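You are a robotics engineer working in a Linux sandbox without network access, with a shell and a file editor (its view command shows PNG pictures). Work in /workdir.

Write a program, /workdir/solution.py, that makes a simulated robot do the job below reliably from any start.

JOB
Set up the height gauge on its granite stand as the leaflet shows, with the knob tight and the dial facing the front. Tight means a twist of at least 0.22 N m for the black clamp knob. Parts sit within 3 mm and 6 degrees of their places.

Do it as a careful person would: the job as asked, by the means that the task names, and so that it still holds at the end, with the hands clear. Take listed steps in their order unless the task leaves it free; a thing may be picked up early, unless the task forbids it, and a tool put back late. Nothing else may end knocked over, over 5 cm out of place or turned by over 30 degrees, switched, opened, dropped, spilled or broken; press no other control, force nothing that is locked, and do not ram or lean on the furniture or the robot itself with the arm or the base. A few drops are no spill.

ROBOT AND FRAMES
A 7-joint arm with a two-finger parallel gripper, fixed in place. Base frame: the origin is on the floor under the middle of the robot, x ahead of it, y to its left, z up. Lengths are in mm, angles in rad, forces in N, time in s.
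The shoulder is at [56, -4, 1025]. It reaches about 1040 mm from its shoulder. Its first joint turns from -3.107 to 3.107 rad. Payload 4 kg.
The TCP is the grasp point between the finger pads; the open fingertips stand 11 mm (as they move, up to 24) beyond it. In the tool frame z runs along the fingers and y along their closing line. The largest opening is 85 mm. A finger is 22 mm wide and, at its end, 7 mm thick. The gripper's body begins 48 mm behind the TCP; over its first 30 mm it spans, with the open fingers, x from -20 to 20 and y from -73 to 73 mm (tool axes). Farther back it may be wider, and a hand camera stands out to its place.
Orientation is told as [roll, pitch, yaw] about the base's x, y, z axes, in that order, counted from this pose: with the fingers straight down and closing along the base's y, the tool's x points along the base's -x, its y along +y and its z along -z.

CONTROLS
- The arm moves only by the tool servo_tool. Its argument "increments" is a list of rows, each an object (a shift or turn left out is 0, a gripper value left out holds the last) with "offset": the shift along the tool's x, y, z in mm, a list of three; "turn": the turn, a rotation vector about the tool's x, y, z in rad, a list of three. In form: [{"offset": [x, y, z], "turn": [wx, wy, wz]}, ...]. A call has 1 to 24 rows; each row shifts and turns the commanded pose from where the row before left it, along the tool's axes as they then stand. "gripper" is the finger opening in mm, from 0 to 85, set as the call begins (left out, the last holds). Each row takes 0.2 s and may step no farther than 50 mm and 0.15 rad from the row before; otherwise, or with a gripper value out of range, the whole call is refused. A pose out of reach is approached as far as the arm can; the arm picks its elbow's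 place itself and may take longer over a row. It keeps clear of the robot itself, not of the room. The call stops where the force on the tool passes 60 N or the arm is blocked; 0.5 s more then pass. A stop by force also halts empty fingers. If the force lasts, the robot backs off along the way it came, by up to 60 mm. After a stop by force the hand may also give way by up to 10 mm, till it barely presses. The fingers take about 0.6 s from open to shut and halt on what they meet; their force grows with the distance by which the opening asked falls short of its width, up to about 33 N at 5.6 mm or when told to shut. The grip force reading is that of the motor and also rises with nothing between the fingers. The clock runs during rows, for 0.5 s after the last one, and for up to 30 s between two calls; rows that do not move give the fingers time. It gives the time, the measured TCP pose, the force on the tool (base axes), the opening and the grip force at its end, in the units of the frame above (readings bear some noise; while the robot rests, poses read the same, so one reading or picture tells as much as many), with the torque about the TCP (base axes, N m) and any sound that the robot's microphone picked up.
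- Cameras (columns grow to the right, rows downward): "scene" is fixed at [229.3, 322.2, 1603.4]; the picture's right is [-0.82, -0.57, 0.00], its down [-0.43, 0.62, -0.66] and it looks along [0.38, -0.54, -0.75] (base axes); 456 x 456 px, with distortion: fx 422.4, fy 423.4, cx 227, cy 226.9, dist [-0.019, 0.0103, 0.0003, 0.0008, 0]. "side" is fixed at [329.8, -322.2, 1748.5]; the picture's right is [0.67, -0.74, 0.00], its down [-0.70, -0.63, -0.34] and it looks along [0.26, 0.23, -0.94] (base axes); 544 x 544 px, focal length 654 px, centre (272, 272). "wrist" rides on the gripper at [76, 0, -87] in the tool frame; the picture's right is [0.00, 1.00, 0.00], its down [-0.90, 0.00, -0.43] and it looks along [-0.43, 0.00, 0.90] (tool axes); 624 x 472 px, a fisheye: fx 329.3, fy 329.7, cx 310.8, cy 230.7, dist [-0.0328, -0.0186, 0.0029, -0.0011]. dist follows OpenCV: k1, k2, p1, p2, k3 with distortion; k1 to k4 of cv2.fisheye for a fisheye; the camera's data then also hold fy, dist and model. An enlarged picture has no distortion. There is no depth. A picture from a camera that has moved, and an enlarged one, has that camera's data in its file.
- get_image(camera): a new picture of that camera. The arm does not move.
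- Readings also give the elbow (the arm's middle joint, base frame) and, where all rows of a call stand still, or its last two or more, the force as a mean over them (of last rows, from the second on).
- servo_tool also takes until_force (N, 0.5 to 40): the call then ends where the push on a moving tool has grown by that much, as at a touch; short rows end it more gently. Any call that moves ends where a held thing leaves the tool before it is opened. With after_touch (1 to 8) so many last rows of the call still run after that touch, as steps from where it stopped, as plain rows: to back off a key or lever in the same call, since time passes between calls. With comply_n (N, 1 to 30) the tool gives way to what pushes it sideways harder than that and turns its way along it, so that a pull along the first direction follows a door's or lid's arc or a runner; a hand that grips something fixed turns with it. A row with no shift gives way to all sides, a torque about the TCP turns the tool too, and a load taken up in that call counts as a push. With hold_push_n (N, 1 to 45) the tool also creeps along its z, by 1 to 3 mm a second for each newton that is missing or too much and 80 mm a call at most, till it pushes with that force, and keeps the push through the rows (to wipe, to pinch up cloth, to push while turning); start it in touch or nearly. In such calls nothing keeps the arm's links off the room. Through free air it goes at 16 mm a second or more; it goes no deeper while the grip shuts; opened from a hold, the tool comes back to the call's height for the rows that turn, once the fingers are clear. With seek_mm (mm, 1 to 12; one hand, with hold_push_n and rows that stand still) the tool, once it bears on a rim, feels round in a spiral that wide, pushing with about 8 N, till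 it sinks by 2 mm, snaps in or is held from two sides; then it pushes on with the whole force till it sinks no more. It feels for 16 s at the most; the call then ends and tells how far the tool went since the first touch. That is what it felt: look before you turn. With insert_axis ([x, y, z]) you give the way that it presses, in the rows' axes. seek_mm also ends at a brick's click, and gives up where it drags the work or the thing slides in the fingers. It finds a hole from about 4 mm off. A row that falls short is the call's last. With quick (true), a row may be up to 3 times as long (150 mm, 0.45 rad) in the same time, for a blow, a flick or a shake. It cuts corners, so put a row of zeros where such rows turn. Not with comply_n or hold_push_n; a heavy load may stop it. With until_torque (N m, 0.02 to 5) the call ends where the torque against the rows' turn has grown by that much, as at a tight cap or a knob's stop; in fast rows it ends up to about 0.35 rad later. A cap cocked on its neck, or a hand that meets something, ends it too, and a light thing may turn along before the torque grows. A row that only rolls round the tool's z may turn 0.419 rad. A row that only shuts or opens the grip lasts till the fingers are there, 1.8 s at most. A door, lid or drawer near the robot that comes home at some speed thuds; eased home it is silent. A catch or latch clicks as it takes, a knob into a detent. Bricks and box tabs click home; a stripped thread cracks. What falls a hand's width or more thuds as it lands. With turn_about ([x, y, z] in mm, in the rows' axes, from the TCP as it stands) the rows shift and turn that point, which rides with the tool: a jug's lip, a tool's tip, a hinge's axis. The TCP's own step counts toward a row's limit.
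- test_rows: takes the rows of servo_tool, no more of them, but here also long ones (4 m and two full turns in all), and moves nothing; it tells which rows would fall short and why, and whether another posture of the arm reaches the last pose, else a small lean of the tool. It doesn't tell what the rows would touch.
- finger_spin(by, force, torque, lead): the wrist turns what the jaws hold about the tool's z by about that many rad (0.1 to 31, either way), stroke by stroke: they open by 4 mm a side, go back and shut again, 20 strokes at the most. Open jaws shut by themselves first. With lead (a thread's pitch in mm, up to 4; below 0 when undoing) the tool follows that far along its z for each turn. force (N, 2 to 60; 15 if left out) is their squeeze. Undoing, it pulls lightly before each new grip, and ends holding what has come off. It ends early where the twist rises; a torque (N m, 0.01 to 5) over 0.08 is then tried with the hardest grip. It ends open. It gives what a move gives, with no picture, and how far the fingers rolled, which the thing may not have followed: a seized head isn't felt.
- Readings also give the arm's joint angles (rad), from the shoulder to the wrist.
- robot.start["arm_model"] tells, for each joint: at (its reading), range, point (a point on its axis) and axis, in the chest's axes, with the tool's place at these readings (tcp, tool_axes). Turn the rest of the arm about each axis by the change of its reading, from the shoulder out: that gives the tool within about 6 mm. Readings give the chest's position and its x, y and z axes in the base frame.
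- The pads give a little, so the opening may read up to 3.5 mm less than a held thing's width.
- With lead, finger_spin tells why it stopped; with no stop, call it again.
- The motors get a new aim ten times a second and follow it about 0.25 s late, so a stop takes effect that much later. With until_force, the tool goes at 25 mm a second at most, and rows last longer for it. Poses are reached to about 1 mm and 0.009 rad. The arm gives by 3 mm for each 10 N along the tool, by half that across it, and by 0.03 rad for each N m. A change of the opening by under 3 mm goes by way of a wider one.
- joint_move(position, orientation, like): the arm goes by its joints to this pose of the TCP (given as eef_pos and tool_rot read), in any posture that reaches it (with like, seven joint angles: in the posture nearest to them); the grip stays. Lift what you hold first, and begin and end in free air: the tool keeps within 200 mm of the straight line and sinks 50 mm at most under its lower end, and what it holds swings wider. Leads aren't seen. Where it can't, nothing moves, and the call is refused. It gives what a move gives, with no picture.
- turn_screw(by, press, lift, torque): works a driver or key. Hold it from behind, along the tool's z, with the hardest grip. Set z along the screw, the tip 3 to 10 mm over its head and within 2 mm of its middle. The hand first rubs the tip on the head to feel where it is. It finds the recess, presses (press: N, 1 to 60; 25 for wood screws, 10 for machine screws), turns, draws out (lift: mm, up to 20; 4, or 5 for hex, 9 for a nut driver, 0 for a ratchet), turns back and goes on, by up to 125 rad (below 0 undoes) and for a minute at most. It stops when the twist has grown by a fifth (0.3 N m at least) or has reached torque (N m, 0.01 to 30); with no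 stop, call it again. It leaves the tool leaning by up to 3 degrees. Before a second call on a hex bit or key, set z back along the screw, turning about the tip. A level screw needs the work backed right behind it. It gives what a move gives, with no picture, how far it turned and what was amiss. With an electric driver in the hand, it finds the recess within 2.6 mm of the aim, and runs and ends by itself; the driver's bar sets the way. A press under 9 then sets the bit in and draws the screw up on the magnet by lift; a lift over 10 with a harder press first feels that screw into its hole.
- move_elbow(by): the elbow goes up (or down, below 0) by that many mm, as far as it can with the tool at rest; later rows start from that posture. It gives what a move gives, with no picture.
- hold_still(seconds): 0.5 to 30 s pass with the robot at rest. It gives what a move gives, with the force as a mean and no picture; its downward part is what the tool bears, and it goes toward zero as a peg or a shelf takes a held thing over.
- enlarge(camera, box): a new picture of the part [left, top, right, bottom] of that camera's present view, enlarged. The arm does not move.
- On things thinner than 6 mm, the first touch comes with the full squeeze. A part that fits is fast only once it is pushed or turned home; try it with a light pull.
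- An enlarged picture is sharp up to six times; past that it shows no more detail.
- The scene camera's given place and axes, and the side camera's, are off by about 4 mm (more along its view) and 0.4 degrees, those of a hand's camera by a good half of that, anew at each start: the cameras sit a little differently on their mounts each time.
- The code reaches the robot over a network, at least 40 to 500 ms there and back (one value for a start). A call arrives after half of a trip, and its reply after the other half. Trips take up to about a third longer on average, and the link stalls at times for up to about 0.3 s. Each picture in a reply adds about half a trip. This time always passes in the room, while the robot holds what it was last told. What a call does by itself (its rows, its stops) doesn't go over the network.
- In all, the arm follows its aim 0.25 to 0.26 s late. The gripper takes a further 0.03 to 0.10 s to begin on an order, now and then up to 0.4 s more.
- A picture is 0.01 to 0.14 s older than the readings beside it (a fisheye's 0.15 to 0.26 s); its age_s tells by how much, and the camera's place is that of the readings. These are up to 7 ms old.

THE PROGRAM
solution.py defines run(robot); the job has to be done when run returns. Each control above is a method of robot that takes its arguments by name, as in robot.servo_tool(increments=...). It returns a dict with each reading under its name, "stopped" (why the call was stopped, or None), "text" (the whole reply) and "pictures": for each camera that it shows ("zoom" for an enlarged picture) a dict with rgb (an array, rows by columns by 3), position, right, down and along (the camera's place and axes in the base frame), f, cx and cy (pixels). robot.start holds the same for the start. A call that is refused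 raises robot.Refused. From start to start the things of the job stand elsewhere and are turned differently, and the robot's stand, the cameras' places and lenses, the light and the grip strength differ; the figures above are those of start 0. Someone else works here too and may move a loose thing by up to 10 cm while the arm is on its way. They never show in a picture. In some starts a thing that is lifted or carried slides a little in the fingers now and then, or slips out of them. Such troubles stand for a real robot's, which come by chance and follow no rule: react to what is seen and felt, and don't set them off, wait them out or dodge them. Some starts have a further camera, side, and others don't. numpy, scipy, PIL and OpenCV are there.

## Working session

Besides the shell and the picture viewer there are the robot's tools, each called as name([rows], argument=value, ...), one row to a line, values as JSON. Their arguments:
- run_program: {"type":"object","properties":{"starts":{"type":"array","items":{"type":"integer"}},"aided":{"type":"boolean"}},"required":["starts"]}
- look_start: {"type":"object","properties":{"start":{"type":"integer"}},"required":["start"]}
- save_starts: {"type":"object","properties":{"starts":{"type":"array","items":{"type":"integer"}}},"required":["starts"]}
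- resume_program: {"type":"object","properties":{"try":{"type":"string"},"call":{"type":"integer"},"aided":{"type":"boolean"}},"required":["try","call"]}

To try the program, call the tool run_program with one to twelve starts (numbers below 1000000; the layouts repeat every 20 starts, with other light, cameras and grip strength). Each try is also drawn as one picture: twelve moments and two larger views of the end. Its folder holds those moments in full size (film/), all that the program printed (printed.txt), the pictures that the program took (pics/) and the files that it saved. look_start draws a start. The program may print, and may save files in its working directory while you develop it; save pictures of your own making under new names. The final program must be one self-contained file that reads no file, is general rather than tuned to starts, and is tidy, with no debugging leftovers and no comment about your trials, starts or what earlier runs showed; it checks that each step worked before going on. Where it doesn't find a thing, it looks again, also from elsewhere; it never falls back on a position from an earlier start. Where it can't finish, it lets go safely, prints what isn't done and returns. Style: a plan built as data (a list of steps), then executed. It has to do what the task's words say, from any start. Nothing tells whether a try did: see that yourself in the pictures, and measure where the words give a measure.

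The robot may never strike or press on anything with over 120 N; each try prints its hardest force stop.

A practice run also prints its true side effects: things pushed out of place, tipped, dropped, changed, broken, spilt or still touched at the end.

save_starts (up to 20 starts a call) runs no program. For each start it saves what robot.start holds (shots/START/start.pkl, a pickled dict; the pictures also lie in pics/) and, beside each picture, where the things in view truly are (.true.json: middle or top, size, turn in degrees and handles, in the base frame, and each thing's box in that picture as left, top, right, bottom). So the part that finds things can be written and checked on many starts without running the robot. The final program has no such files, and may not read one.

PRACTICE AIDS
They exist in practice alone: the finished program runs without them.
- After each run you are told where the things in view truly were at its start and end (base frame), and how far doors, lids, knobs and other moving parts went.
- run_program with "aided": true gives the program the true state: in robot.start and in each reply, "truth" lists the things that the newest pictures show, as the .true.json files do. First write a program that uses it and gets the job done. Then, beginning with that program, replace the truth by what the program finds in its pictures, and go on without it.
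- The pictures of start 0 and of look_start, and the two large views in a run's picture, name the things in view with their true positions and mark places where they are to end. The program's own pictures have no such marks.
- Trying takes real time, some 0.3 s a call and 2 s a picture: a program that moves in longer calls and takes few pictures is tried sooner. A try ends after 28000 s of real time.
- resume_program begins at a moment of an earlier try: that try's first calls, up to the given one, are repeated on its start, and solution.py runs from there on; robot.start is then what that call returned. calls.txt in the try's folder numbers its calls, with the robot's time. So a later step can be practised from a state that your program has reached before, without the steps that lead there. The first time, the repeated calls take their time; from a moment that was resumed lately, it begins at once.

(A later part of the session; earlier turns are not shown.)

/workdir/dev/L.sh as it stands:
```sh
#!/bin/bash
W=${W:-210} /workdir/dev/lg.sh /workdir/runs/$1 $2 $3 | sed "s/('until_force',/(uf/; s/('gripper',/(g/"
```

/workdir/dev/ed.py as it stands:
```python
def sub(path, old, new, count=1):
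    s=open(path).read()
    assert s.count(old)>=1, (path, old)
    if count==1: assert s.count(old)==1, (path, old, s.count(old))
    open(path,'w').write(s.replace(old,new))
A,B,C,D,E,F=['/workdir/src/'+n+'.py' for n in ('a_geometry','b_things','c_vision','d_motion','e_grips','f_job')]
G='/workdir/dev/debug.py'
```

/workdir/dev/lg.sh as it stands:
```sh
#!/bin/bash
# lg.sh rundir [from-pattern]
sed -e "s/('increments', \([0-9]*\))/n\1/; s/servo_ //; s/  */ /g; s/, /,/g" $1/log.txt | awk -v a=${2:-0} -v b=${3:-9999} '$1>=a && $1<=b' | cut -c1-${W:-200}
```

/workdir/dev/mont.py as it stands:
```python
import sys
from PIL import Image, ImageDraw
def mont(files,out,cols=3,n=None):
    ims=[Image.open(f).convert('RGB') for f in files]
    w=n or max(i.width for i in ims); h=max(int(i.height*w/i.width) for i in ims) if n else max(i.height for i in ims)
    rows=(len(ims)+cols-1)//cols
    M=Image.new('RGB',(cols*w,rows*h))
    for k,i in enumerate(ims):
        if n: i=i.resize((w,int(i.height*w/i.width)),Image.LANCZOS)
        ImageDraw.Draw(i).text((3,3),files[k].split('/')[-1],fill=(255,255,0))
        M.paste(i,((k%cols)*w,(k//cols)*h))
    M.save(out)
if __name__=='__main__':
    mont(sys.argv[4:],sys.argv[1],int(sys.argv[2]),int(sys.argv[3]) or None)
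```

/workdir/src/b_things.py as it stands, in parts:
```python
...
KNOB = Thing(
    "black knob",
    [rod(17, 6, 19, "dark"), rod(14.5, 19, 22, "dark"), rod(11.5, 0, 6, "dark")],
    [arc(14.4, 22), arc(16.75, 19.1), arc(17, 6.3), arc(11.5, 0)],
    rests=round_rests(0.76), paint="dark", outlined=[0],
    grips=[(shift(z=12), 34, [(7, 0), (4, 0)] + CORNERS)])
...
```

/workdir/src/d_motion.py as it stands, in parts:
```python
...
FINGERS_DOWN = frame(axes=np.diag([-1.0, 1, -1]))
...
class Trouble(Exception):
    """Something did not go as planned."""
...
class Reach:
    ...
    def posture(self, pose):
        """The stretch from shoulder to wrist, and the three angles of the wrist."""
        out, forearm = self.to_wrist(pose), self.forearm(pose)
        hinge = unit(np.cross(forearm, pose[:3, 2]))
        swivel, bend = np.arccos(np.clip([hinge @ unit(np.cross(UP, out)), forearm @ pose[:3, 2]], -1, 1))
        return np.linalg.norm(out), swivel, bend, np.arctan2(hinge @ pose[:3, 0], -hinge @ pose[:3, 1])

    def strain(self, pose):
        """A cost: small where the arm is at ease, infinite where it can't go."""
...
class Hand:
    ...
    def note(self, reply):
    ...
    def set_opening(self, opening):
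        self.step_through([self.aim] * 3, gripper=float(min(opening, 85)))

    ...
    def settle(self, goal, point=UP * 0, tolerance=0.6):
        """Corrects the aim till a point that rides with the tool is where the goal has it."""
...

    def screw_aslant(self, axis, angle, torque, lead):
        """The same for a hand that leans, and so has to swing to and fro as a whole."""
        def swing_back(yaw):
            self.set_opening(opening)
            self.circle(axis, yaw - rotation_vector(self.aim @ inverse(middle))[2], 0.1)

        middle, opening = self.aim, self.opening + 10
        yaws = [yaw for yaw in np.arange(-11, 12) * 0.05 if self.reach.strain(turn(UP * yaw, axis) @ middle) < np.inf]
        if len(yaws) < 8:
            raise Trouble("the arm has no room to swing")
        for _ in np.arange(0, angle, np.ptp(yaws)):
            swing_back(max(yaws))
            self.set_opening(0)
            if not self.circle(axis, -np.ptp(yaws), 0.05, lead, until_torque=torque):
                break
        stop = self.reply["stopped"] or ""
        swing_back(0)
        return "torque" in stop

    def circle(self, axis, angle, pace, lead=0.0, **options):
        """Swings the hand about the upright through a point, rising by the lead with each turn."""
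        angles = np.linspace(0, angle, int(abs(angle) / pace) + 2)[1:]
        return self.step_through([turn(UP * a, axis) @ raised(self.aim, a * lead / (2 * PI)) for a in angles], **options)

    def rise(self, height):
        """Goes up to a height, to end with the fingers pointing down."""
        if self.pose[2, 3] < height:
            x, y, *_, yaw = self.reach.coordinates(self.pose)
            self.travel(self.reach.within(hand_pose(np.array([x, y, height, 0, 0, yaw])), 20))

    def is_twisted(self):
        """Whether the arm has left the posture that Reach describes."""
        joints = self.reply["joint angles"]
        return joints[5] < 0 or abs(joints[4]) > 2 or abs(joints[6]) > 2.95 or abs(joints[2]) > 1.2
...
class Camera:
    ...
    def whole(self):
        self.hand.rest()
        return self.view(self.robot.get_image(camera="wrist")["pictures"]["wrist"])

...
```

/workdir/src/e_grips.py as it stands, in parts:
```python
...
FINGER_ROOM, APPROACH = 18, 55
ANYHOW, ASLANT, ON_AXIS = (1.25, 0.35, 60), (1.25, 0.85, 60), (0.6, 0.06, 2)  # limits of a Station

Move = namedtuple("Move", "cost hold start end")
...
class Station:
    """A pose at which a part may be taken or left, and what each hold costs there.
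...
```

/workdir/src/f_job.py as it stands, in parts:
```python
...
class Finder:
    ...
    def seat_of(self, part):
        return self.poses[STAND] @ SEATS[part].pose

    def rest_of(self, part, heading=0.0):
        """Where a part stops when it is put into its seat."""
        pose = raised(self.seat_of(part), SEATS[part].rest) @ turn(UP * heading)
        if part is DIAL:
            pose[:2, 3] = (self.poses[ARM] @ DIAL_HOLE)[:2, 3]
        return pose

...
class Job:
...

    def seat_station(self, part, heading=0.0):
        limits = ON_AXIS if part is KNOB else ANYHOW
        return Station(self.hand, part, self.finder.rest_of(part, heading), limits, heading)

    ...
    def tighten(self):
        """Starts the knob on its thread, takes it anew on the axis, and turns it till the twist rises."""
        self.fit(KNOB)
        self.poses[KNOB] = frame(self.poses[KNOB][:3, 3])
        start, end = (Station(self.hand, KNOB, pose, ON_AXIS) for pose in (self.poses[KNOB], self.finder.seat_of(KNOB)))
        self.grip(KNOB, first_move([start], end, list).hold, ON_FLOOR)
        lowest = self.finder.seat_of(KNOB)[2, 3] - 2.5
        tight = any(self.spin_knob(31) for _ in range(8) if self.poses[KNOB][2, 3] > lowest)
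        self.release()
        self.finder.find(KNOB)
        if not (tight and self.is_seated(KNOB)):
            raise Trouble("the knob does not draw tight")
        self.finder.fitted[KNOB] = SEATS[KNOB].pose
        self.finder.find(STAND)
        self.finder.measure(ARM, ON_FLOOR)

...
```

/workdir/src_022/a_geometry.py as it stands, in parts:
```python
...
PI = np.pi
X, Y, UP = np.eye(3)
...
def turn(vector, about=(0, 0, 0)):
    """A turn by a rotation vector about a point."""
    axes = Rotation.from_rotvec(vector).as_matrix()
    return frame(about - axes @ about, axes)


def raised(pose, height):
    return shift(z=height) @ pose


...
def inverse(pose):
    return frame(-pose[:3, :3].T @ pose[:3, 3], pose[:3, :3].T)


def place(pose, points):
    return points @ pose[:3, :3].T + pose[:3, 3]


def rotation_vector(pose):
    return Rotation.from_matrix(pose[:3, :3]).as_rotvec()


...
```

```bash
cd /workdir && W=190 dev/L.sh 023_start86 141 175 | grep -v settled | cut -c1-175 | head -60; echo; W=190 dev/L.sh 023_start86 440 452 | cut -c1-175; grep -ac STOP runs/023_start86/log.txt; grep -a "fit black" runs/023_start86/log.txt
```

```text
141 246.3 fit black knob 0.97 n 143 [ 608.49 -229.65 751.12] yaw 0.1 tilt 0.0 | true [609.0,-230.0,751.0] 48.0 0
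141 246.3 >> is_seated black knob 7.7
141 246.3 << is_seated False [ 208.08 -50.49 -170.29] [ -0.03 -0.21 112.69] cpu 0.0
141 246.3 >> plan_move black knob
141 246.3 << plan_move cost 0.61 w 34 pick [ 606.66 -228.65 767.97 -0.06 -0.12 2.64] [554.66 0.02 0.68 -0.13] to 0.0 [735.19 -57.38 929.44] yaw -112.6 tilt 0.2 cpu 0.5
141 246.3 >> pick black knob
141 246.3 >> grip black knob
142 248.4 . n3 (g52.0) p [605.0,-226.2,835.3] F [0.8,-0.2,0.6] T [0.01,0.0,-0.04] w 52.5 j [-0.4,0.0,-0.0,1.3] 
143 250.2 . n6 p [599.6,-226.2,824.3] F [0.2,-0.5,0.7] T [-0.01,0.01,0.0] w 52.5 j [-0.4,0.1,-0.1,0.8] 
145 251.3 fit black knob 0.99 n 143 [ 608.63 -229.55 751.05] yaw 151.3 tilt 0.0 | true [609.0,-230.0,751.0] 48.0 0
146 252.8 . n3 p [602.6,-225.8,809.2] F [-0.2,0.8,0.2] T [-0.04,0.0,0.02] w 52.5 j [-0.3,0.1,-0.1,0.8] 
147 255.4 . n10 (uf6) p [605.5,-228.5,767.5] F [-0.2,-0.8,0.1] T [-0.02,-0.02,0.03] w 52.5 j [-0.4,0.1,-0.1,0.7] 
148 256.2 . n1 p [606.2,-229.0,768.2] F [0.2,-1.0,0.4] T [-0.01,0.02,0.01] w 52.5 j [-0.4,0.1,-0.1,0.7] 
149 257.6 . n3 (g0.0) p [606.4,-228.6,768.2] F [0.1,-1.4,0.2] T [-0.01,0.0,0.02] w 32.7 j [-0.4,0.1,-0.1,0.7] 
149 257.6 >> lift
150 258.6 . n2 (uf15) p [606.5,-228.6,776.1] F [0.3,0.2,-0.7] T [0.02,0.0,0.0] w 32.7 j [-0.4,0.1,-0.1,0.7] 
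152 259.7 load 0.87 n 108 bite 13 change [-0.11 0.45 0.2 ] [0.01 0.1 0. ] [ 608.04 -229.69 758.53] yaw 151.1 tilt 0.0 | true [608.0,-230.0,758.0] 47.0 0
152 259.7 >> insert black knob 0.0
152 259.7 >> hover
153 263.5 . n11 p [606.7,-230.2,880.9] F [0.1,-0.1,-0.8] T [-0.02,0.0,-0.03] w 32.7 j [-0.3,0.1,-0.1,0.9] 
154 268.6 . n21 p [734.5,-57.6,988.6] F [-0.3,0.5,0.1] T [0.01,0.0,0.02] w 32.7 j [-0.1,0.0,-0.0,1.5] 
156 269.6 load 0.86 n 107 bite 13 change [-0.12 -0. 0.2 ] [0. 0.08 0. ] [735.92 -58.12 971.98] yaw -112.6 tilt 0.5 | true [736.0,-58.0,972.0] 68.0 1
157 269.6 fit granite stand 0.90 n 70 [702.67 -43.43 831.81] yaw -112.6 tilt 0.2 | true [703.0,-44.0,831.0] -112.0 0
157 269.6 >> lower black knob 12
158 271.3 . n1 p [734.2,-56.3,988.7] F [-0.1,-1.2,-0.9] T [-0.01,0.06,0.0] w 32.7 j [-0.1,0.0,-0.0,1.5] 
159 273.7 . n9 (uf6) p [734.2,-57.0,953.2] F [0.0,0.5,-0.4] T [0.01,0.02,-0.01] w 32.7 j [-0.1,0.0,0.0,1.4] 
160 274.5 . n1 p [733.5,-56.2,954.4] F [-0.5,-0.1,-1.1] T [0.0,-0.01,-0.01] w 32.7 j [-0.1,0.0,0.0,1.4] 
161 276.7 . n8 (uf10) p [733.2,-56.7,945.8] F [0.8,-1.2,-1.6] T [-0.08,-0.07,0.03] w 32.7 j [-0.1,0.0,0.0,1.3] 
162 278.1 . n3 (uf8) p [733.2,-56.7,945.8] F [0.0,-0.8,-0.7] T [-0.03,-0.02,-0.02] w 32.7 j [-0.1,0.0,0.0,1.3] STOP
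162 278.1 << lower True cpu 0.0
163 279.5 . n3 (g42.7) p [733.0,-55.7,945.5] F [0.1,0.5,-0.2] T [-0.02,0.01,0.0] w 42.9 j [-0.1,0.0,0.0,1.3] 
164 281.3 . n6 p [732.9,-57.6,945.1] F [0.3,-0.1,-0.1] T [-0.02,0.03,0.02] w 42.9 j [-0.2,-0.1,0.0,1.4] 
165 282.7 . n3 (g0.0) p [733.2,-57.8,945.2] F [-2.8,-0.8,0.0] T [0.01,-0.02,0.03] w 32.9 j [-0.2,-0.1,0.0,1.4] 
166 287.9 . n23 ('until_torque',0.32) p [733.4,-55.5,945.0] F [-0.8,3.0,0.5] T [0.02,0.0,0.03] w 32.9 j [-0.0,0.1,-0.0,1.4] 
167 289.3 . n3 (g42.7) p [733.4,-57.1,944.8] F [0.6,-0.2,-0.3] T [-0.02,0.01,-0.02] w 42.9 j [-0.0,0.1,-0.0,1.4] 
168 292.3 . n12 p [731.7,-60.2,946.2] F [-1.2,0.2,0.4] T [-0.01,-0.01,-0.01] w 42.9 j [-0.2,-0.1,0.0,1.4] 
169 293.7 . n3 (g0.0) p [731.5,-58.8,946.0] F [-2.8,2.3,1.1] T [0.06,0.07,-0.01] w 33.3 j [-0.2,-0.1,0.0,1.4] 
170 298.9 . n23 ('until_torque',0.32) p [732.0,-54.4,945.8] F [-1.1,3.0,2.7] T [0.01,0.06,0.04] w 33.3 j [0.0,0.2,-0.1,1.4] 
171 300.8 . n3 (g42.7) p [732.0,-54.3,945.8] F [-0.3,-0.2,0.4] T [0.01,-0.05,0.02] w 43.2 j [0.0,0.2,-0.1,1.4] 
172 303.8 . n12 p [731.0,-60.5,945.4] F [0.4,-0.5,0.9] T [0.01,0.02,-0.01] w 43.2 j [-0.2,-0.1,0.0,1.4] 
173 305.2 . n3 (g0.0) p [730.7,-59.0,945.6] F [-0.9,2.2,-0.2] T [0.05,0.0,0.01] w 33.6 j [-0.2,-0.1,0.0,1.4] 
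174 310.4 . n23 ('until_torque',0.32) p [731.2,-54.0,945.5] F [-0.6,4.7,1.0] T [0.05,0.03,0.09] w 33.2 j [0.0,0.2,-0.1,1.3] 
175 312.2 . n3 (g42.7) p [731.3,-54.0,945.5] F [0.3,0.2,0.5] T [0.01,0.02,0.0] w 43.4 j [0.0,0.2,-0.1,1.3] 

440 1037.6 . n12 p [726.3,-133.4,945.9] F [0.2,-0.1,-0.5] T [0.01,-0.01,0.0] w 74.6 j [-0.3,-0.2,0.1,1.4] 
441 1039.4 . n3 (g0.0) p [726.3,-133.1,946.0] F [0.1,0.4,0.5] T [0.03,0.0,-0.03] w 0.0 j [-0.3,-0.2,0.1,1.4] 
442 1044.6 . n23 ('until_torque',0.32) p [706.2,-115.0,944.5] F [-0.9,0.1,0.6] T [0.0,0.0,0.01] w 0.0 j [-0.1,0.1,-0.0,1.3] 
443 1046.4 . n3 (g73.7) p [706.2,-114.9,944.3] F [-0.8,0.6,0.4] T [0.01,0.03,0.01] w 74.1 j [-0.1,0.1,-0.0,1.3] 
444 1049.4 . n12 p [726.0,-134.3,946.1] F [0.3,-0.5,-0.6] T [0.0,-0.03,0.03] w 73.8 j [-0.3,-0.1,0.1,1.4] 
445 1051.2 . n3 (g0.0) p [725.9,-134.3,946.0] F [0.1,-0.2,-0.6] T [0.0,0.03,0.01] w 0.0 j [-0.3,-0.1,0.1,1.4] 
446 1056.4 . n23 ('until_torque',0.32) p [706.2,-116.8,944.8] F [-0.2,0.4,-1.5] T [-0.01,-0.02,-0.03] w 0.0 j [-0.1,0.1,-0.0,1.3] 
447 1058.2 . n3 (g73.7) p [706.1,-117.0,945.2] F [0.0,0.3,1.0] T [0.0,-0.02,0.02] w 74.3 j [-0.1,0.1,-0.0,1.3] 
448 1061.2 . n12 p [725.4,-133.8,945.8] F [-0.5,-0.5,0.7] T [-0.03,0.01,0.0] w 74.3 j [-0.3,-0.1,0.1,1.4] 
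449 1063.0 . n3 (g0.0) p [725.5,-133.7,945.8] F [0.7,0.8,-0.7] T [0.0,-0.01,-0.01] w 0.2 j [-0.3,-0.1,0.1,1.4] 
450 1068.3 . n23 ('until_torque',0.32) p [705.8,-117.6,944.6] F [-0.4,0.3,-0.7] T [0.0,0.01,-0.01] w 0.2 j [-0.1,0.1,-0.0,1.3] 
451 1070.1 . n3 (g73.7) p [705.8,-117.6,944.5] F [0.1,-0.6,0.2] T [0.02,-0.02,0.0] w 74.6 j [-0.1,0.1,-0.0,1.3] 
452 1073.1 . n12 p [724.7,-135.4,945.2] F [0.4,0.5,-0.2] T [-0.05,0.02,-0.01] w 74.6 j [-0.3,-0.1,0.1,1.4] 
6
138  239.5 >> fit black knob
141  246.3 fit black knob 0.97 n 143 [ 608.49 -229.65  751.12] yaw 0.1 tilt 0.0 | true [609.0, -230.0, 751.0] 48.0 0
145  251.3 fit black knob 0.99 n 143 [ 608.63 -229.55  751.05] yaw 151.3 tilt 0.0 | true [609.0, -230.0, 751.0] 48.0 0
195  358.7 fit black knob 0.96 n 141 [735.28 -57.07 927.77] yaw -112.6 tilt 1.2 | true [735.0, -57.0, 927.0] 97.0 0
199  365.6 fit black knob 0.97 n 140 [735.14 -57.15 927.7 ] yaw 0.0 tilt 0.0 | true [735.0, -57.0, 927.0] 97.0 0
```

```bash
cd /workdir && W=190 dev/L.sh 023_start86 164 300 | grep -a "n12\|n6 \|n23\|STOP\|TEXT\|settled\|>>" | awk '{ $2=""; print }' | sed "s/('until_torque',0.32)//; s/ w .* j / /" | cut -c1-110 | head -56; grep -a "^ *16[68]\b" runs/023_start86/calls.txt | cut -c1-400
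```

```text
164  . n6 p [732.9,-57.6,945.1] F [0.3,-0.1,-0.1] T [-0.02,0.03,0.02] [-0.2,-0.1,0.0,1.4]
166  . n23  p [733.4,-55.5,945.0] F [-0.8,3.0,0.5] T [0.02,0.0,0.03] [-0.0,0.1,-0.0,1.4]
168  . n12 p [731.7,-60.2,946.2] F [-1.2,0.2,0.4] T [-0.01,-0.01,-0.01] [-0.2,-0.1,0.0,1.4]
170  . n23  p [732.0,-54.4,945.8] F [-1.1,3.0,2.7] T [0.01,0.06,0.04] [0.0,0.2,-0.1,1.4]
172  . n12 p [731.0,-60.5,945.4] F [0.4,-0.5,0.9] T [0.01,0.02,-0.01] [-0.2,-0.1,0.0,1.4]
174  . n23  p [731.2,-54.0,945.5] F [-0.6,4.7,1.0] T [0.05,0.03,0.09] [0.0,0.2,-0.1,1.3]
176  . n12 p [729.2,-61.6,944.8] F [0.0,-0.7,-0.1] T [-0.01,-0.02,-0.03] [-0.2,-0.1,0.0,1.3]
178  . n23  p [729.6,-52.8,945.0] F [0.4,6.6,-0.1] T [-0.03,0.09,0.08] [0.0,0.2,-0.1,1.3]
180  . n12 p [727.1,-62.7,945.5] F [-0.6,0.0,-0.1] T [0.0,0.0,0.0] [-0.2,-0.1,0.0,1.3]
182  . n23  p [728.3,-51.9,945.9] F [-0.7,8.3,1.4] T [0.02,0.03,0.11] [0.0,0.2,-0.1,1.3]
184  . n12 p [726.0,-63.4,944.4] F [-0.4,0.0,0.5] T [0.01,0.06,0.03] [-0.2,-0.1,0.0,1.3]
186  . n23  p [726.6,-51.4,944.8] F [4.4,8.8,-1.2] T [-0.05,0.22,0.12] [0.0,0.2,-0.1,1.3]
188  . n6 p [725.2,-60.7,945.3] F [1.7,3.4,0.5] T [0.06,-0.07,0.04] [-0.1,0.0,-0.0,1.3]
188  >> release
192  >> find black knob
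195  >> is_seated black knob 7.7
195  >> grip black knob
200  settled in 0 from [-0.43 0.05 -1. ] to [-0.43 0.05 -1. ] [ 0.18 -0.28 -0. ] aim off [ 0.43 -0.05 1. ]
203  settled in 2 from [-1.36 -0.35 -0.54] to [-0.06 0.05 0.36] [ 0.18 -0.28 -0. ] aim off [ 1.16 -0.4 -0.35]
206  . n6 p [733.6,-59.7,944.4] F [-0.2,0.0,0.1] T [-0.01,0.03,0.01] [-0.2,-0.2,0.0,1.4]
208  . n23  p [733.0,-55.8,945.3] F [-4.2,4.3,0.2] T [0.04,0.11,0.04] [-0.0,0.1,-0.0,1.3]
210  . n12 p [734.3,-60.1,945.1] F [-0.3,0.5,-1.3] T [-0.01,0.01,-0.01] [-0.2,-0.2,0.0,1.4]
212  . n23  p [733.3,-55.8,944.8] F [-2.6,4.1,1.4] T [0.08,0.08,0.03] [-0.0,0.1,-0.1,1.3]
214  . n12 p [733.0,-60.8,944.8] F [0.3,-0.2,-0.5] T [0.0,0.01,-0.02] [-0.2,-0.1,0.0,1.4]
216  . n23  p [732.1,-55.2,945.2] F [-2.9,6.9,0.3] T [0.05,0.17,0.03] [-0.0,0.1,-0.1,1.3]
218  . n12 p [734.2,-61.9,944.5] F [0.0,-0.1,-1.1] T [-0.01,0.03,0.0] [-0.2,-0.1,0.0,1.4]
220  . n23  p [732.8,-55.8,945.1] F [-2.4,6.0,0.3] T [0.17,0.07,0.04] [-0.0,0.1,-0.1,1.3]
222  . n12 p [734.3,-62.3,944.7] F [-0.4,0.4,-0.1] T [0.03,-0.01,0.01] [-0.2,-0.1,0.0,1.4]
224  . n23  p [732.7,-55.6,944.9] F [-4.6,6.7,0.6] T [0.17,-0.01,0.03] [-0.0,0.1,-0.1,1.3]
226  . n12 p [735.1,-63.4,944.8] F [-0.5,2.4,-0.5] T [0.04,0.01,-0.01] [-0.2,-0.1,0.0,1.4]
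228  . n23  p [733.3,-55.9,945.7] F [0.4,9.9,0.3] T [0.2,0.04,0.05] [-0.0,0.1,-0.1,1.3]
230  . n12 p [733.0,-65.5,945.4] F [-0.2,0.0,0.5] T [0.02,-0.03,-0.01] [-0.2,-0.1,0.0,1.4]
232  . n23  p [733.5,-54.9,945.6] F [-2.3,10.8,0.7] T [0.05,0.09,0.1] [-0.0,0.1,-0.1,1.3]
234  . n12 p [732.8,-66.3,944.3] F [0.4,0.2,-0.2] T [-0.01,0.01,-0.03] [-0.2,-0.1,0.0,1.4]
236  . n23  p [735.4,-55.0,945.6] F [2.5,10.5,0.5] T [0.1,0.15,0.06] [-0.0,0.1,-0.1,1.3]
238  . n12 p [733.6,-67.8,944.7] F [0.8,0.0,0.2] T [0.02,-0.03,-0.04] [-0.2,-0.1,0.0,1.4]
240  . n23  p [735.3,-55.4,945.1] F [3.1,11.7,-0.4] T [0.34,-0.12,0.19] [-0.0,0.1,-0.1,1.3]
242  . n12 p [733.3,-67.8,944.2] F [0.4,0.0,-0.6] T [0.0,-0.01,0.02] [-0.2,-0.1,0.0,1.4]
244  . n23  p [735.9,-55.7,946.0] F [3.0,12.5,0.0] T [0.19,0.02,0.23] [-0.0,0.1,-0.1,1.3]
246  . n12 p [733.2,-70.1,944.4] F [0.4,-0.2,-0.3] T [0.01,-0.01,0.02] [-0.2,-0.1,0.0,1.4]
248  . n23  p [726.8,-78.2,944.6] F [-2.1,-0.8,0.2] T [-0.03,0.05,0.04] [-0.2,-0.1,0.0,1.3] STOP
248  TEXT {} stopped in row 9: the held thing left the tool; the commanded pose is now the measured one
252  . n6 p [735.9,-81.0,944.6] F [-0.3,-0.4,0.3] T [0.01,-0.02,-0.01] [-0.2,-0.1,0.0,1.4]
254  . n23  p [715.3,-66.6,944.5] F [0.5,-0.3,0.3] T [0.03,0.01,0.01] [-0.0,0.1,-0.1,1.3]
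256  . n12 p [735.3,-79.7,943.8] F [0.1,-0.9,-0.1] T [-0.03,0.01,-0.03] [-0.2,-0.1,0.0,1.4]
258  . n23  p [715.8,-68.0,943.6] F [0.8,-1.0,-0.7] T [0.01,0.03,0.0] [-0.0,0.1,-0.1,1.3]
260  . n12 p [734.6,-81.9,943.5] F [0.6,-0.2,0.1] T [0.0,-0.02,0.0] [-0.2,-0.1,0.0,1.4]
262  . n23  p [730.3,-82.9,944.9] F [-2.1,0.7,0.2] T [0.0,0.03,0.01] [-0.2,-0.1,0.0,1.4] STOP
262  TEXT {} stopped in row 5: the held thing left the tool; the commanded pose is now the measured one
266  . n6 p [733.2,-84.5,943.5] F [0.8,-0.5,0.5] T [0.0,0.04,-0.02] [-0.2,-0.1,0.0,1.4]
268  . n23  p [711.2,-68.9,944.2] F [-0.4,0.8,0.1] T [0.0,-0.02,0.0] [-0.0,0.1,-0.1,1.3]
270  . n12 p [734.1,-85.7,945.5] F [0.1,0.3,-0.3] T [0.02,0.01,0.02] [-0.2,-0.1,0.0,1.4]
272  . n23  p [711.3,-70.8,945.2] F [-0.4,0.3,0.8] T [-0.02,-0.01,0.04] [-0.0,0.1,-0.1,1.3]
274  . n12 p [733.4,-87.6,944.0] F [0.6,-0.3,-0.5] T [0.0,-0.02,-0.01] [-0.2,-0.1,0.0,1.4]
276  . n23  p [712.5,-71.4,944.6] F [0.6,1.0,-0.6] T [-0.03,0.0,0.01] [-0.0,0.1,-0.1,1.3]
278  . n12 p [734.1,-87.6,944.3] F [-0.3,0.1,0.8] T [0.02,0.02,-0.01] [-0.2,-0.1,0.0,1.4]
166 287.9 s servo_tool
168 292.3 s servo_tool
```

```bash
cd /workdir && python - <<'E'
exec(open('dev/ed.py').read())
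s=open(D).read()
a=s.index('    def screw_aslant('); b=s.index('    def rise(self, height)')
s=s[:a]+'''    def screw_aslant(self, axis, angle, torque, lead):
        """The same for a hand that leans, and so has to swing to and fro as a whole."""
        def swing_back(yaw):
            goal = turn(UP * yaw, axis) @ middle
            self.set_opening(width + 12)
            self.circle(axis, rotation_vector(goal @ inverse(self.pose))[2], 0.1)
            self.settle(goal, tolerance=0.9)

        middle, width, stalls = self.pose, self.opening, 0
        yaws = [yaw for yaw in np.arange(-11, 12) * 0.05 if self.reach.strain(turn(UP * yaw, axis) @ middle) < np.inf]
        if len(yaws) < 8:
            raise Trouble("the arm has no room to swing")
        while stalls == 1 or angle > 0 and not stalls:
            swing_back(max(yaws))
            self.set_opening(0)
            is_free = self.circle(axis, -np.ptp(yaws), 0.05, until_torque=torque)
            if self.opening < 20 or not (is_free or "torque" in self.reply["stopped"]):
                raise Trouble("the fingers lost their hold in turning")
            turned = max(yaws) - rotation_vector(self.pose @ inverse(middle))[2]
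            middle, angle, stalls = raised(middle, -lead * turned / (2 * PI)), angle - turned, 0 if is_free else stalls + 1
        swing_back(0)
        return stalls > 0

    def circle(self, axis, angle, pace, **options):
        """Swings the hand about the upright through a point; tells whether it got all the way."""
        count = int(abs(angle) / pace) + 1
        row = {"turn": (UP * angle / count @ self.pose[:3, :3]).tolist()}
        point = place(inverse(self.pose), np.r_[axis[:2], self.pose[2, 3]])
        self.note(self.robot.servo_tool(increments=[row] * count, turn_about=point.tolist(), **options))
        self.aim = self.pose
        return not self.reply["stopped"]

'''+s[b:]
open(D,'w').write(s)
sub(E,'''ANYHOW, ASLANT, ON_AXIS = (1.25, 0.35, 60), (1.25, 0.85, 60), (0.6, 0.06, 2)  # limits of a Station''','''# limits of a Station
ANYHOW, ASLANT, ON_AXIS, ACROSS_AXIS = (1.25, 0.35, 60), (1.25, 0.85, 60), (0.06, 0.06, 2), (0.6, 0.06, 2)''')
sub(F,'''    def seat_station(self, part, heading=0.0):
        limits = ON_AXIS if part is KNOB else ANYHOW
''','''    def knob_limits(self):
        """The hand turns the knob from right above; it leans only where the arm is too short for that."""
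        reach, above = self.hand.reach, raised(self.finder.rest_of(KNOB), 40) @ FINGERS_DOWN
        return ON_AXIS if reach.posture(above)[0] < reach.longest - 5 else ACROSS_AXIS

    def seat_station(self, part, heading=0.0):
        limits = self.knob_limits() if part is KNOB else ANYHOW
''')
sub(F,'''        start, end = (Station(self.hand, KNOB, pose, ON_AXIS) for pose in (self.poses[KNOB], self.finder.seat_of(KNOB)))
''','''        start, end = (Station(self.hand, KNOB, pose, self.knob_limits())
                      for pose in (self.poses[KNOB], self.finder.seat_of(KNOB)))
''')
E
W=190 dev/L.sh 023_start92 186 198 | cut -c1-175;  W=190 dev/L.sh 023_start92 240 286 | grep -av "settled\| n1 " | cut -c1-175
```

```text
186 488.5 . finger ('by',31) ('force',25) ('torque',0.32) ('lead',1.25) p [488.0,-150.0,939.2] F [0.2,0.1,0.0] T [-0.03,0.01,-0.01] w 49.8 j [0.4,1.1,-0.6,1.2] STOP
186 488.5 TEXT {'fingers rolled': 2.967,'strokes': 3} the twist at the wrist rose to the torque asked for
186 488.5 >> release
187 489.9 . n3 (g67.8) p [488.0,-150.0,939.2] F [0.9,-0.4,0.8] T [0.02,-0.03,-0.03] w 68.2 j [0.4,1.1,-0.6,1.2] 
188 491.4 . n5 p [487.5,-150.6,994.4] F [-0.6,-0.4,-0.1] T [0.02,-0.01,0.01] w 68.2 j [0.4,1.2,-0.6,1.4] 
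188 491.4 >> find black knob
189 494.8 . n21 p [485.7,-150.6,996.5] F [0.4,0.6,-0.1] T [-0.03,0.01,0.02] w 68.2 j [0.4,2.0,-1.1,2.0] 
189 494.8 TEXT {'out of reach,approached as far as the arm can': 'row 13 (row 13: joint 6,7 at its end (1 is at the shoulder); short by 1.0 mm and 0.105 rad)'} 
190 496.1 . n21 p [482.7,-151.4,995.6] F [0.3,0.3,0.5] T [0.03,-0.01,0.02] w 68.2 j [0.4,2.0,-1.1,2.0] 
190 496.1 TEXT {'out of reach,approached as far as the arm can': 'row 4 (row 4: joint 6,7 at its end (1 is at the shoulder); short by 1.0 mm and 0.052 rad)'} 
192 497.2 fit black knob 0.92 n 135 [ 487.68 -149.66 921.08] yaw 0.0 tilt 0.9 | true [488.0,-150.0,921.0] -97.0 0
192 497.2 >> is_seated black knob
192 497.2 << is_seated True [-0.45 0.08 0.34] [ -1.16 0.26 -158.17] cpu 0.0
192 497.2 >> find granite stand
193 498.6 . n15 p [481.4,-151.9,995.8] F [0.8,-0.4,0.4] T [-0.01,-0.02,0.01] w 68.2 j [0.4,2.0,-1.1,2.0] 
193 498.6 TEXT {'out of reach,approached as far as the arm can': 'row 2 (row 2: joint 6,7 at its end (1 is at the shoulder); short by 5.0 mm and 0.052 rad)'} 
194 499.5 . n14 p [479.5,-152.2,995.8] F [0.2,0.2,-0.6] T [-0.02,-0.02,0.0] w 68.2 j [0.4,2.1,-1.1,2.0] 
194 499.5 TEXT {'out of reach,approached as far as the arm can': 'row 2 (row 2: joint 6,7 at its end (1 is at the shoulder); short by 4.0 mm and 0.052 rad)'} 
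194 499.5 !! find Trouble('the arm fell short')
194 499.5 PRINT screw the knob on tight: the arm fell short
194 499.5 >> recover
195 500.7 . n3 p [480.2,-152.3,1000.1] F [-0.2,0.1,-0.3] T [-0.02,0.03,-0.01] w 68.2 j [0.4,2.1,-1.1,2.0] 
195 500.7 >> straighten
196 501.9 . n8 p [477.6,-152.6,1018.2] F [-0.6,-0.5,-0.6] T [-0.02,-0.03,-0.01] w 68.2 j [0.4,2.1,-1.1,2.0] 
196 501.9 TEXT {'out of reach,approached as far as the arm can': 'row 3 (row 3: joint 6,7 at its end (1 is at the shoulder); short by 20.0 mm and 0.0 rad)'} 
197 511.4 . joint_ ('position',[440.0,0.0,1120.0]) ('orientation',[0.0,0.0,3.141592653589793]) ('like',[0,0.2,0,1.4,0,1.5,0]) p [439.9,-0.2,1120.3] F [-0.7,-0.5,1.3] T [0.0,0.
197 511.4 >> tighten
197 511.4 >> fit black knob
197 511.4 >> find black knob
198 514.5 . n12 p [485.6,-149.7,1005.2] F [0.4,0.5,0.5] T [0.0,-0.01,0.01] w 68.2 j [-0.2,0.2,-0.1,1.4] 
240 604.1 . n9 p [636.6,-176.1,849.4] F [-0.6,0.3,-0.9] T [0.02,-0.02,0.02] w 51.9 j [0.3,0.7,-0.1,0.8] 
241 608.4 . n19 p [568.0,-142.1,937.9] F [0.2,0.5,-1.6] T [-0.01,-0.01,0.0] w 51.8 j [-0.2,0.3,-0.6,1.1] 
242 612.6 . n18 p [504.6,-111.0,1019.6] F [0.5,0.2,-1.4] T [-0.01,0.06,0.03] w 51.8 j [-0.7,0.2,-1.0,1.6] 
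244 613.6 load 0.60 n 155 bite 7 change [-0.9 -0.11 3.11] [ 0.47 -2.48 -0.02] [514.2 -86.92 998.43] yaw 157.8 tilt 2.3 | true [516.0,-89.0,998.0] 157.0 6
245 613.6 fit granite stand 1.00 n 50 [ 496.86 -115.66 830.92] yaw 164.4 tilt 0.1 | true [501.0,-117.0,831.0] 158.0 0
246 613.6 fit blue arm 1.00 n 70 [ 498.85 -121.04 897.65] yaw 157.8 tilt 0.1 | true [499.0,-121.0,898.0] 158.0 0
246 613.6 >> hover
247 616.5 . n6 p [505.5,-112.0,1021.2] F [0.4,0.1,-0.5] T [-0.05,0.01,0.03] w 51.8 j [-0.7,0.2,-0.9,1.7] 
249 617.5 load 0.66 n 169 bite 6 change [-0.08 -0.42 0.05] [ 0.92 -0.26 -0.89] [512.68 -88.26 999.56] yaw 163.9 tilt 1.4 | true [514.0,-90.0,999.0] 164.0 6
250 617.5 fit granite stand 0.98 n 55 [ 496.85 -115.74 830.92] yaw 164.5 tilt 0.1 | true [501.0,-117.0,831.0] 158.0 0
251 617.5 fit blue arm 0.99 n 85 [ 498.93 -121.39 897.63] yaw 157.8 tilt 0.1 | true [499.0,-121.0,898.0] 158.0 0
251 617.5 >> lower dial gauge 46
253 621.9 . n9 (uf6) p [506.1,-112.6,988.2] F [0.4,-0.2,-1.2] T [-0.01,-0.01,0.0] w 51.8 j [-0.7,0.2,-0.9,1.7] 
256 624.6 . n4 (uf6) p [505.5,-112.9,985.5] F [-0.8,-0.8,0.6] T [0.01,-0.02,0.0] w 51.8 j [-0.7,0.2,-0.9,1.7] STOP
256 624.6 << lower False cpu 0.0
256 624.6 >> lift
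257 625.6 . n2 (uf15) p [505.2,-112.8,993.3] F [-0.2,0.4,-1.4] T [-0.02,0.03,-0.01] w 51.8 j [-0.7,0.2,-0.9,1.7] 
257 625.6 >> hover
258 627.2 . n5 p [506.8,-114.0,1020.8] F [0.1,0.1,-1.8] T [-0.03,0.04,0.02] w 51.8 j [-0.7,0.2,-0.9,1.7] 
260 628.3 load 0.70 n 179 bite 6 change [ 0.12 -0.19 -0.12] [ 0.48 0.39 -0.54] [513.08 -89.97 998.51] yaw 164.7 tilt 0.4 | true [514.0,-91.0,998.0] 165.0 4
261 628.3 fit granite stand 0.95 n 57 [ 496.86 -115.66 830.89] yaw 164.4 tilt 0.1 | true [501.0,-117.0,831.0] 158.0 0
262 628.3 fit blue arm 0.85 n 78 [ 498.89 -121.1 897.6 ] yaw 157.8 tilt 0.0 | true [499.0,-121.0,898.0] 158.0 0
262 628.3 >> lower dial gauge 46
264 632.7 . n9 (uf6) p [506.3,-112.5,988.8] F [-0.8,0.9,-0.9] T [-0.01,-0.02,-0.05] w 51.8 j [-0.7,0.2,-0.9,1.7] 
267 635.4 . n4 (uf6) p [506.1,-112.8,985.3] F [-0.3,-1.3,0.8] T [0.0,0.0,0.03] w 51.8 j [-0.7,0.2,-0.9,1.7] STOP
267 635.4 << lower False cpu 0.0
267 635.4 >> lift
268 636.4 . n2 (uf15) p [506.0,-112.6,993.1] F [-0.8,0.7,-0.7] T [-0.03,0.02,-0.03] w 51.8 j [-0.7,0.2,-0.9,1.7] 
268 636.4 >> hover
269 638.1 . n5 p [505.8,-112.5,1020.9] F [-1.2,-0.3,-1.3] T [-0.05,0.03,-0.03] w 51.8 j [-0.7,0.2,-0.9,1.7] 
271 639.1 load 0.69 n 177 bite 6 change [ 0.02 0.06 -0. ] [-0.06 0.02 0.1 ] [512.04 -88.37 998.6 ] yaw 164.2 tilt 0.0 | true [513.0,-89.0,998.0] 164.0 4
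272 639.1 fit granite stand 0.98 n 56 [ 496.85 -115.74 830.88] yaw 164.4 tilt 0.1 | true [501.0,-117.0,831.0] 158.0 0
273 639.1 fit blue arm 0.98 n 89 [ 498.88 -121.23 897.64] yaw 157.8 tilt 0.1 | true [499.0,-121.0,898.0] 158.0 0
273 639.1 >> lower dial gauge 46
274 642.6 . n9 (uf6) p [505.4,-112.8,988.2] F [0.2,0.5,-1.3] T [0.0,-0.02,-0.02] w 51.8 j [-0.7,0.2,-0.9,1.7] 
275 643.9 . n4 (uf6) p [505.1,-112.9,985.6] F [1.0,0.0,0.4] T [-0.01,0.01,0.01] w 51.8 j [-0.7,0.2,-0.9,1.7] STOP
275 643.9 << lower False cpu 0.0
275 643.9 >> lift
276 644.8 . n2 (uf15) p [505.1,-111.7,993.2] F [0.1,0.3,-0.5] T [-0.03,-0.02,-0.02] w 51.8 j [-0.7,0.2,-0.9,1.7] 
276 644.8 >> hover
277 646.5 . n5 p [505.6,-113.2,1020.0] F [-0.3,0.6,-0.5] T [-0.04,0.02,0.01] w 51.8 j [-0.7,0.2,-0.9,1.7] 
279 647.5 load 0.67 n 172 bite 6 change [-0. -0.12 0. ] [ 0.16 0.03 -0.22] [511.63 -89.1 997.7 ] yaw 164.7 tilt 0.3 | true [513.0,-90.0,998.0] 165.0 4
280 647.5 fit granite stand 0.98 n 59 [ 496.77 -116.02 830.87] yaw 164.6 tilt 0.1 | true [501.0,-117.0,831.0] 158.0 0
281 647.5 fit blue arm 1.00 n 92 [ 498.87 -121.24 897.53] yaw 157.9 tilt 0.0 | true [499.0,-121.0,898.0] 158.0 0
281 647.5 >> lower dial gauge 46
282 651.0 . n9 (uf6) p [505.9,-113.7,987.6] F [-0.6,0.0,-1.5] T [-0.01,-0.03,0.03] w 51.8 j [-0.7,0.2,-0.9,1.7] 
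284 652.9 . n4 (uf6) p [505.7,-112.7,985.3] F [-0.3,-0.8,0.4] T [-0.02,0.0,0.0] w 51.8 j [-0.7,0.2,-0.9,1.7] STOP
284 652.9 << lower False cpu 0.0
284 652.9 >> lift
285 653.9 . n2 (uf15) p [505.8,-113.6,993.3] F [0.4,-0.3,-0.4] T [0.01,0.01,0.01] w 51.8 j [-0.7,0.2,-0.9,1.7] 
285 653.9 >> put_down
285 653.9 >> hover
286 657.0 . n5 p [505.0,-113.6,1022.2] F [-0.4,-0.2,-1.7] T [-0.06,0.0,-0.02] w 51.8 j [-0.7,0.2,-0.9,1.7] 
```

```bash
cd /workdir && grep -a "fit granite\|load 0\|plan_move cost" runs/023_start92/log.txt | tail -32 | cut -c1-170; cd runs/023_start92; python ../../dev/mont.py /workdir/pics/a.png 3 520 f244_gauge_load.jpg f245_stand_fit.jpg f260_gauge_load.jpg f246_arm_fit.jpg $(ls f23*_load.jpg f23*fit.jpg | tail -2)
```

```text
103  181.0 << plan_move cost 3.42 w 34 pick [ 628.53 -409.79  766.85   -0.     -0.      3.86] [702.76   0.     1.3    1.34] to 0.0 [ 498.99 -120.58  897.75] yaw 158.2 til
122  222.7 load 0.99 n 158 bite 18 change [0.11 0.21 3.84] [ 0.14 -6.31  0.13] [ 497.99 -119.1   968.05] yaw 158.6 tilt 6.2 | true [498.0, -119.0, 968.0] 159.0 6
123  222.7 fit granite stand 0.92 n 73 [ 500.65 -117.53  830.69] yaw 158.2 tilt 0.1 | true [501.0, -117.0, 831.0] 158.0 0
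126  226.1 load 0.99 n 158 bite 18 change [ 0.03  0.02 -0.04] [ 0.01  0.02 -0.02] [ 499.64 -120.7   971.63] yaw 157.6 tilt 0.3 | true [500.0, -121.0, 972.0] 158.0 1
127  226.1 fit granite stand 0.91 n 53 [ 500.92 -116.77  830.62] yaw 158.1 tilt 0.1 | true [501.0, -117.0, 831.0] 158.0 0
138  241.3 fit granite stand 0.96 n 97 [ 500.59 -117.19  830.56] yaw 158.2 tilt 0.1 | true [501.0, -117.0, 831.0] 158.0 0
145  254.3 << plan_move cost 0.05 w 34 pick [ 395.44 -306.81  767.92   -0.     -0.      2.28] [457.82   0.     0.59  -0.12] to 0.0 [ 487.61 -149.48  928.34] yaw 158.2 til
157  267.6 load 0.95 n 121 bite 13 change [0.16 0.53 0.19] [ 0.11  0.02 -0.  ] [ 395.7  -306.63  758.27] yaw 130.7 tilt 0.1 | true [396.0, -307.0, 759.0] -91.0 1
161  276.9 load 0.91 n 115 bite 9 change [-0.36 -0.16  3.72] [0.02 0.38 0.  ] [ 486.95 -149.05  965.3 ] yaw 158.3 tilt 0.5 | true [487.0, -149.0, 966.0] -66.0 0
162  276.9 fit granite stand 0.98 n 80 [ 500.56 -117.17  830.62] yaw 158.2 tilt 0.1 | true [501.0, -117.0, 831.0] 158.0 0
172  311.4 fit granite stand 0.94 n 63 [ 500.44 -117.07  830.71] yaw 158.2 tilt 0.1 | true [501.0, -117.0, 831.0] 158.0 0
216  545.9 fit granite stand 0.88 n 346 [ 500.94 -117.03  830.92] yaw 158.2 tilt 0.1 | true [501.0, -117.0, 831.0] 158.0 0
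226  570.0 << plan_move cost 21.84 w 52 pick [ 636.35 -175.27  770.69   -0.53   -0.06    1.68] [560.78   0.75   0.83  -1.97] to 0.0 [512.46 -89.39 923.71] yaw 158.2 tilt 
239  600.6 load 0.68 n 181 bite 9 change [0.05 0.29 0.59] [ 0.03  0.03 -0.07] [ 638.54 -195.85  756.6 ] yaw -173.9 tilt 90.2 | true [639.0, -196.0, 757.0] -174.0 90
244  613.6 load 0.60 n 155 bite 7 change [-0.9  -0.11  3.11] [ 0.47 -2.48 -0.02] [514.2  -86.92 998.43] yaw 157.8 tilt 2.3 | true [516.0, -89.0, 998.0] 157.0 6
245  613.6 fit granite stand 1.00 n 50 [ 496.86 -115.66  830.92] yaw 164.4 tilt 0.1 | true [501.0, -117.0, 831.0] 158.0 0
249  617.5 load 0.66 n 169 bite 6 change [-0.08 -0.42  0.05] [ 0.92 -0.26 -0.89] [512.68 -88.26 999.56] yaw 163.9 tilt 1.4 | true [514.0, -90.0, 999.0] 164.0 6
250  617.5 fit granite stand 0.98 n 55 [ 496.85 -115.74  830.92] yaw 164.5 tilt 0.1 | true [501.0, -117.0, 831.0] 158.0 0
260  628.3 load 0.70 n 179 bite 6 change [ 0.12 -0.19 -0.12] [ 0.48  0.39 -0.54] [513.08 -89.97 998.51] yaw 164.7 tilt 0.4 | true [514.0, -91.0, 998.0] 165.0 4
261  628.3 fit granite stand 0.95 n 57 [ 496.86 -115.66  830.89] yaw 164.4 tilt 0.1 | true [501.0, -117.0, 831.0] 158.0 0
271  639.1 load 0.69 n 177 bite 6 change [ 0.02  0.06 -0.  ] [-0.06  0.02  0.1 ] [512.04 -88.37 998.6 ] yaw 164.2 tilt 0.0 | true [513.0, -89.0, 998.0] 164.0 4
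272  639.1 fit granite stand 0.98 n 56 [ 496.85 -115.74  830.88] yaw 164.4 tilt 0.1 | true [501.0, -117.0, 831.0] 158.0 0
279  647.5 load 0.67 n 172 bite 6 change [-0.   -0.12  0.  ] [ 0.16  0.03 -0.22] [511.63 -89.1  997.7 ] yaw 164.7 tilt 0.3 | true [513.0, -90.0, 998.0] 165.0 4
280  647.5 fit granite stand 0.98 n 59 [ 496.77 -116.02  830.87] yaw 164.6 tilt 0.1 | true [501.0, -117.0, 831.0] 158.0 0
291  671.2 load 0.56 n 148 bite 6 change [-0.98  0.02  0.93] [-0.04 -3.6  -0.01] [570.42  61.96 786.62] yaw -150.2 tilt 86.5 | true [572.0, 62.0, 788.0] -147.0 91
301  691.1 << plan_move cost 15.94 w 52 pick [557.19  82.79 769.12  -0.65  -0.45   5.31] [456.32   1.21   0.86   0.5 ] to 0.0 [511.79 -89.33 923.65] yaw 164.6 tilt 0.1  c
311  714.2 load 0.81 n 192 bite 9 change [-0.74  0.3  -0.06] [ 0.12  0.17 -0.01] [571.66  62.06 757.57] yaw -145.6 tilt 90.0 | true [572.0, 61.0, 758.0] -145.0 90
316  730.1 load 0.86 n 204 bite 8 change [1.48 0.91 1.57] [-2.68  1.84 -2.33] [512.2  -85.86 998.87] yaw 164.1 tilt 3.6 | true [513.0, -86.0, 998.0] 164.0 4
317  730.1 fit granite stand 0.84 n 124 [ 500.47 -116.86  830.85] yaw 158.1 tilt 0.0 | true [501.0, -117.0, 831.0] 158.0 0
321  734.0 load 0.87 n 206 bite 8 change [ 0.02  0.1  -0.07] [-0.16 -0.02 -0.13] [ 512.19  -89.22 1000.05] yaw 158.2 tilt 0.3 | true [512.0, -90.0, 999.0] 158.0 1
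322  734.0 fit granite stand 0.99 n 150 [ 500.2  -116.96  830.84] yaw 158.2 tilt 0.1 | true [501.0, -117.0, 831.0] 158.0 0
337  751.5 fit granite stand 0.96 n 167 [ 500.61 -117.11  830.8 ] yaw 158.1 tilt 0.1 | true [501.0, -117.0, 831.0] 158.0 0
```

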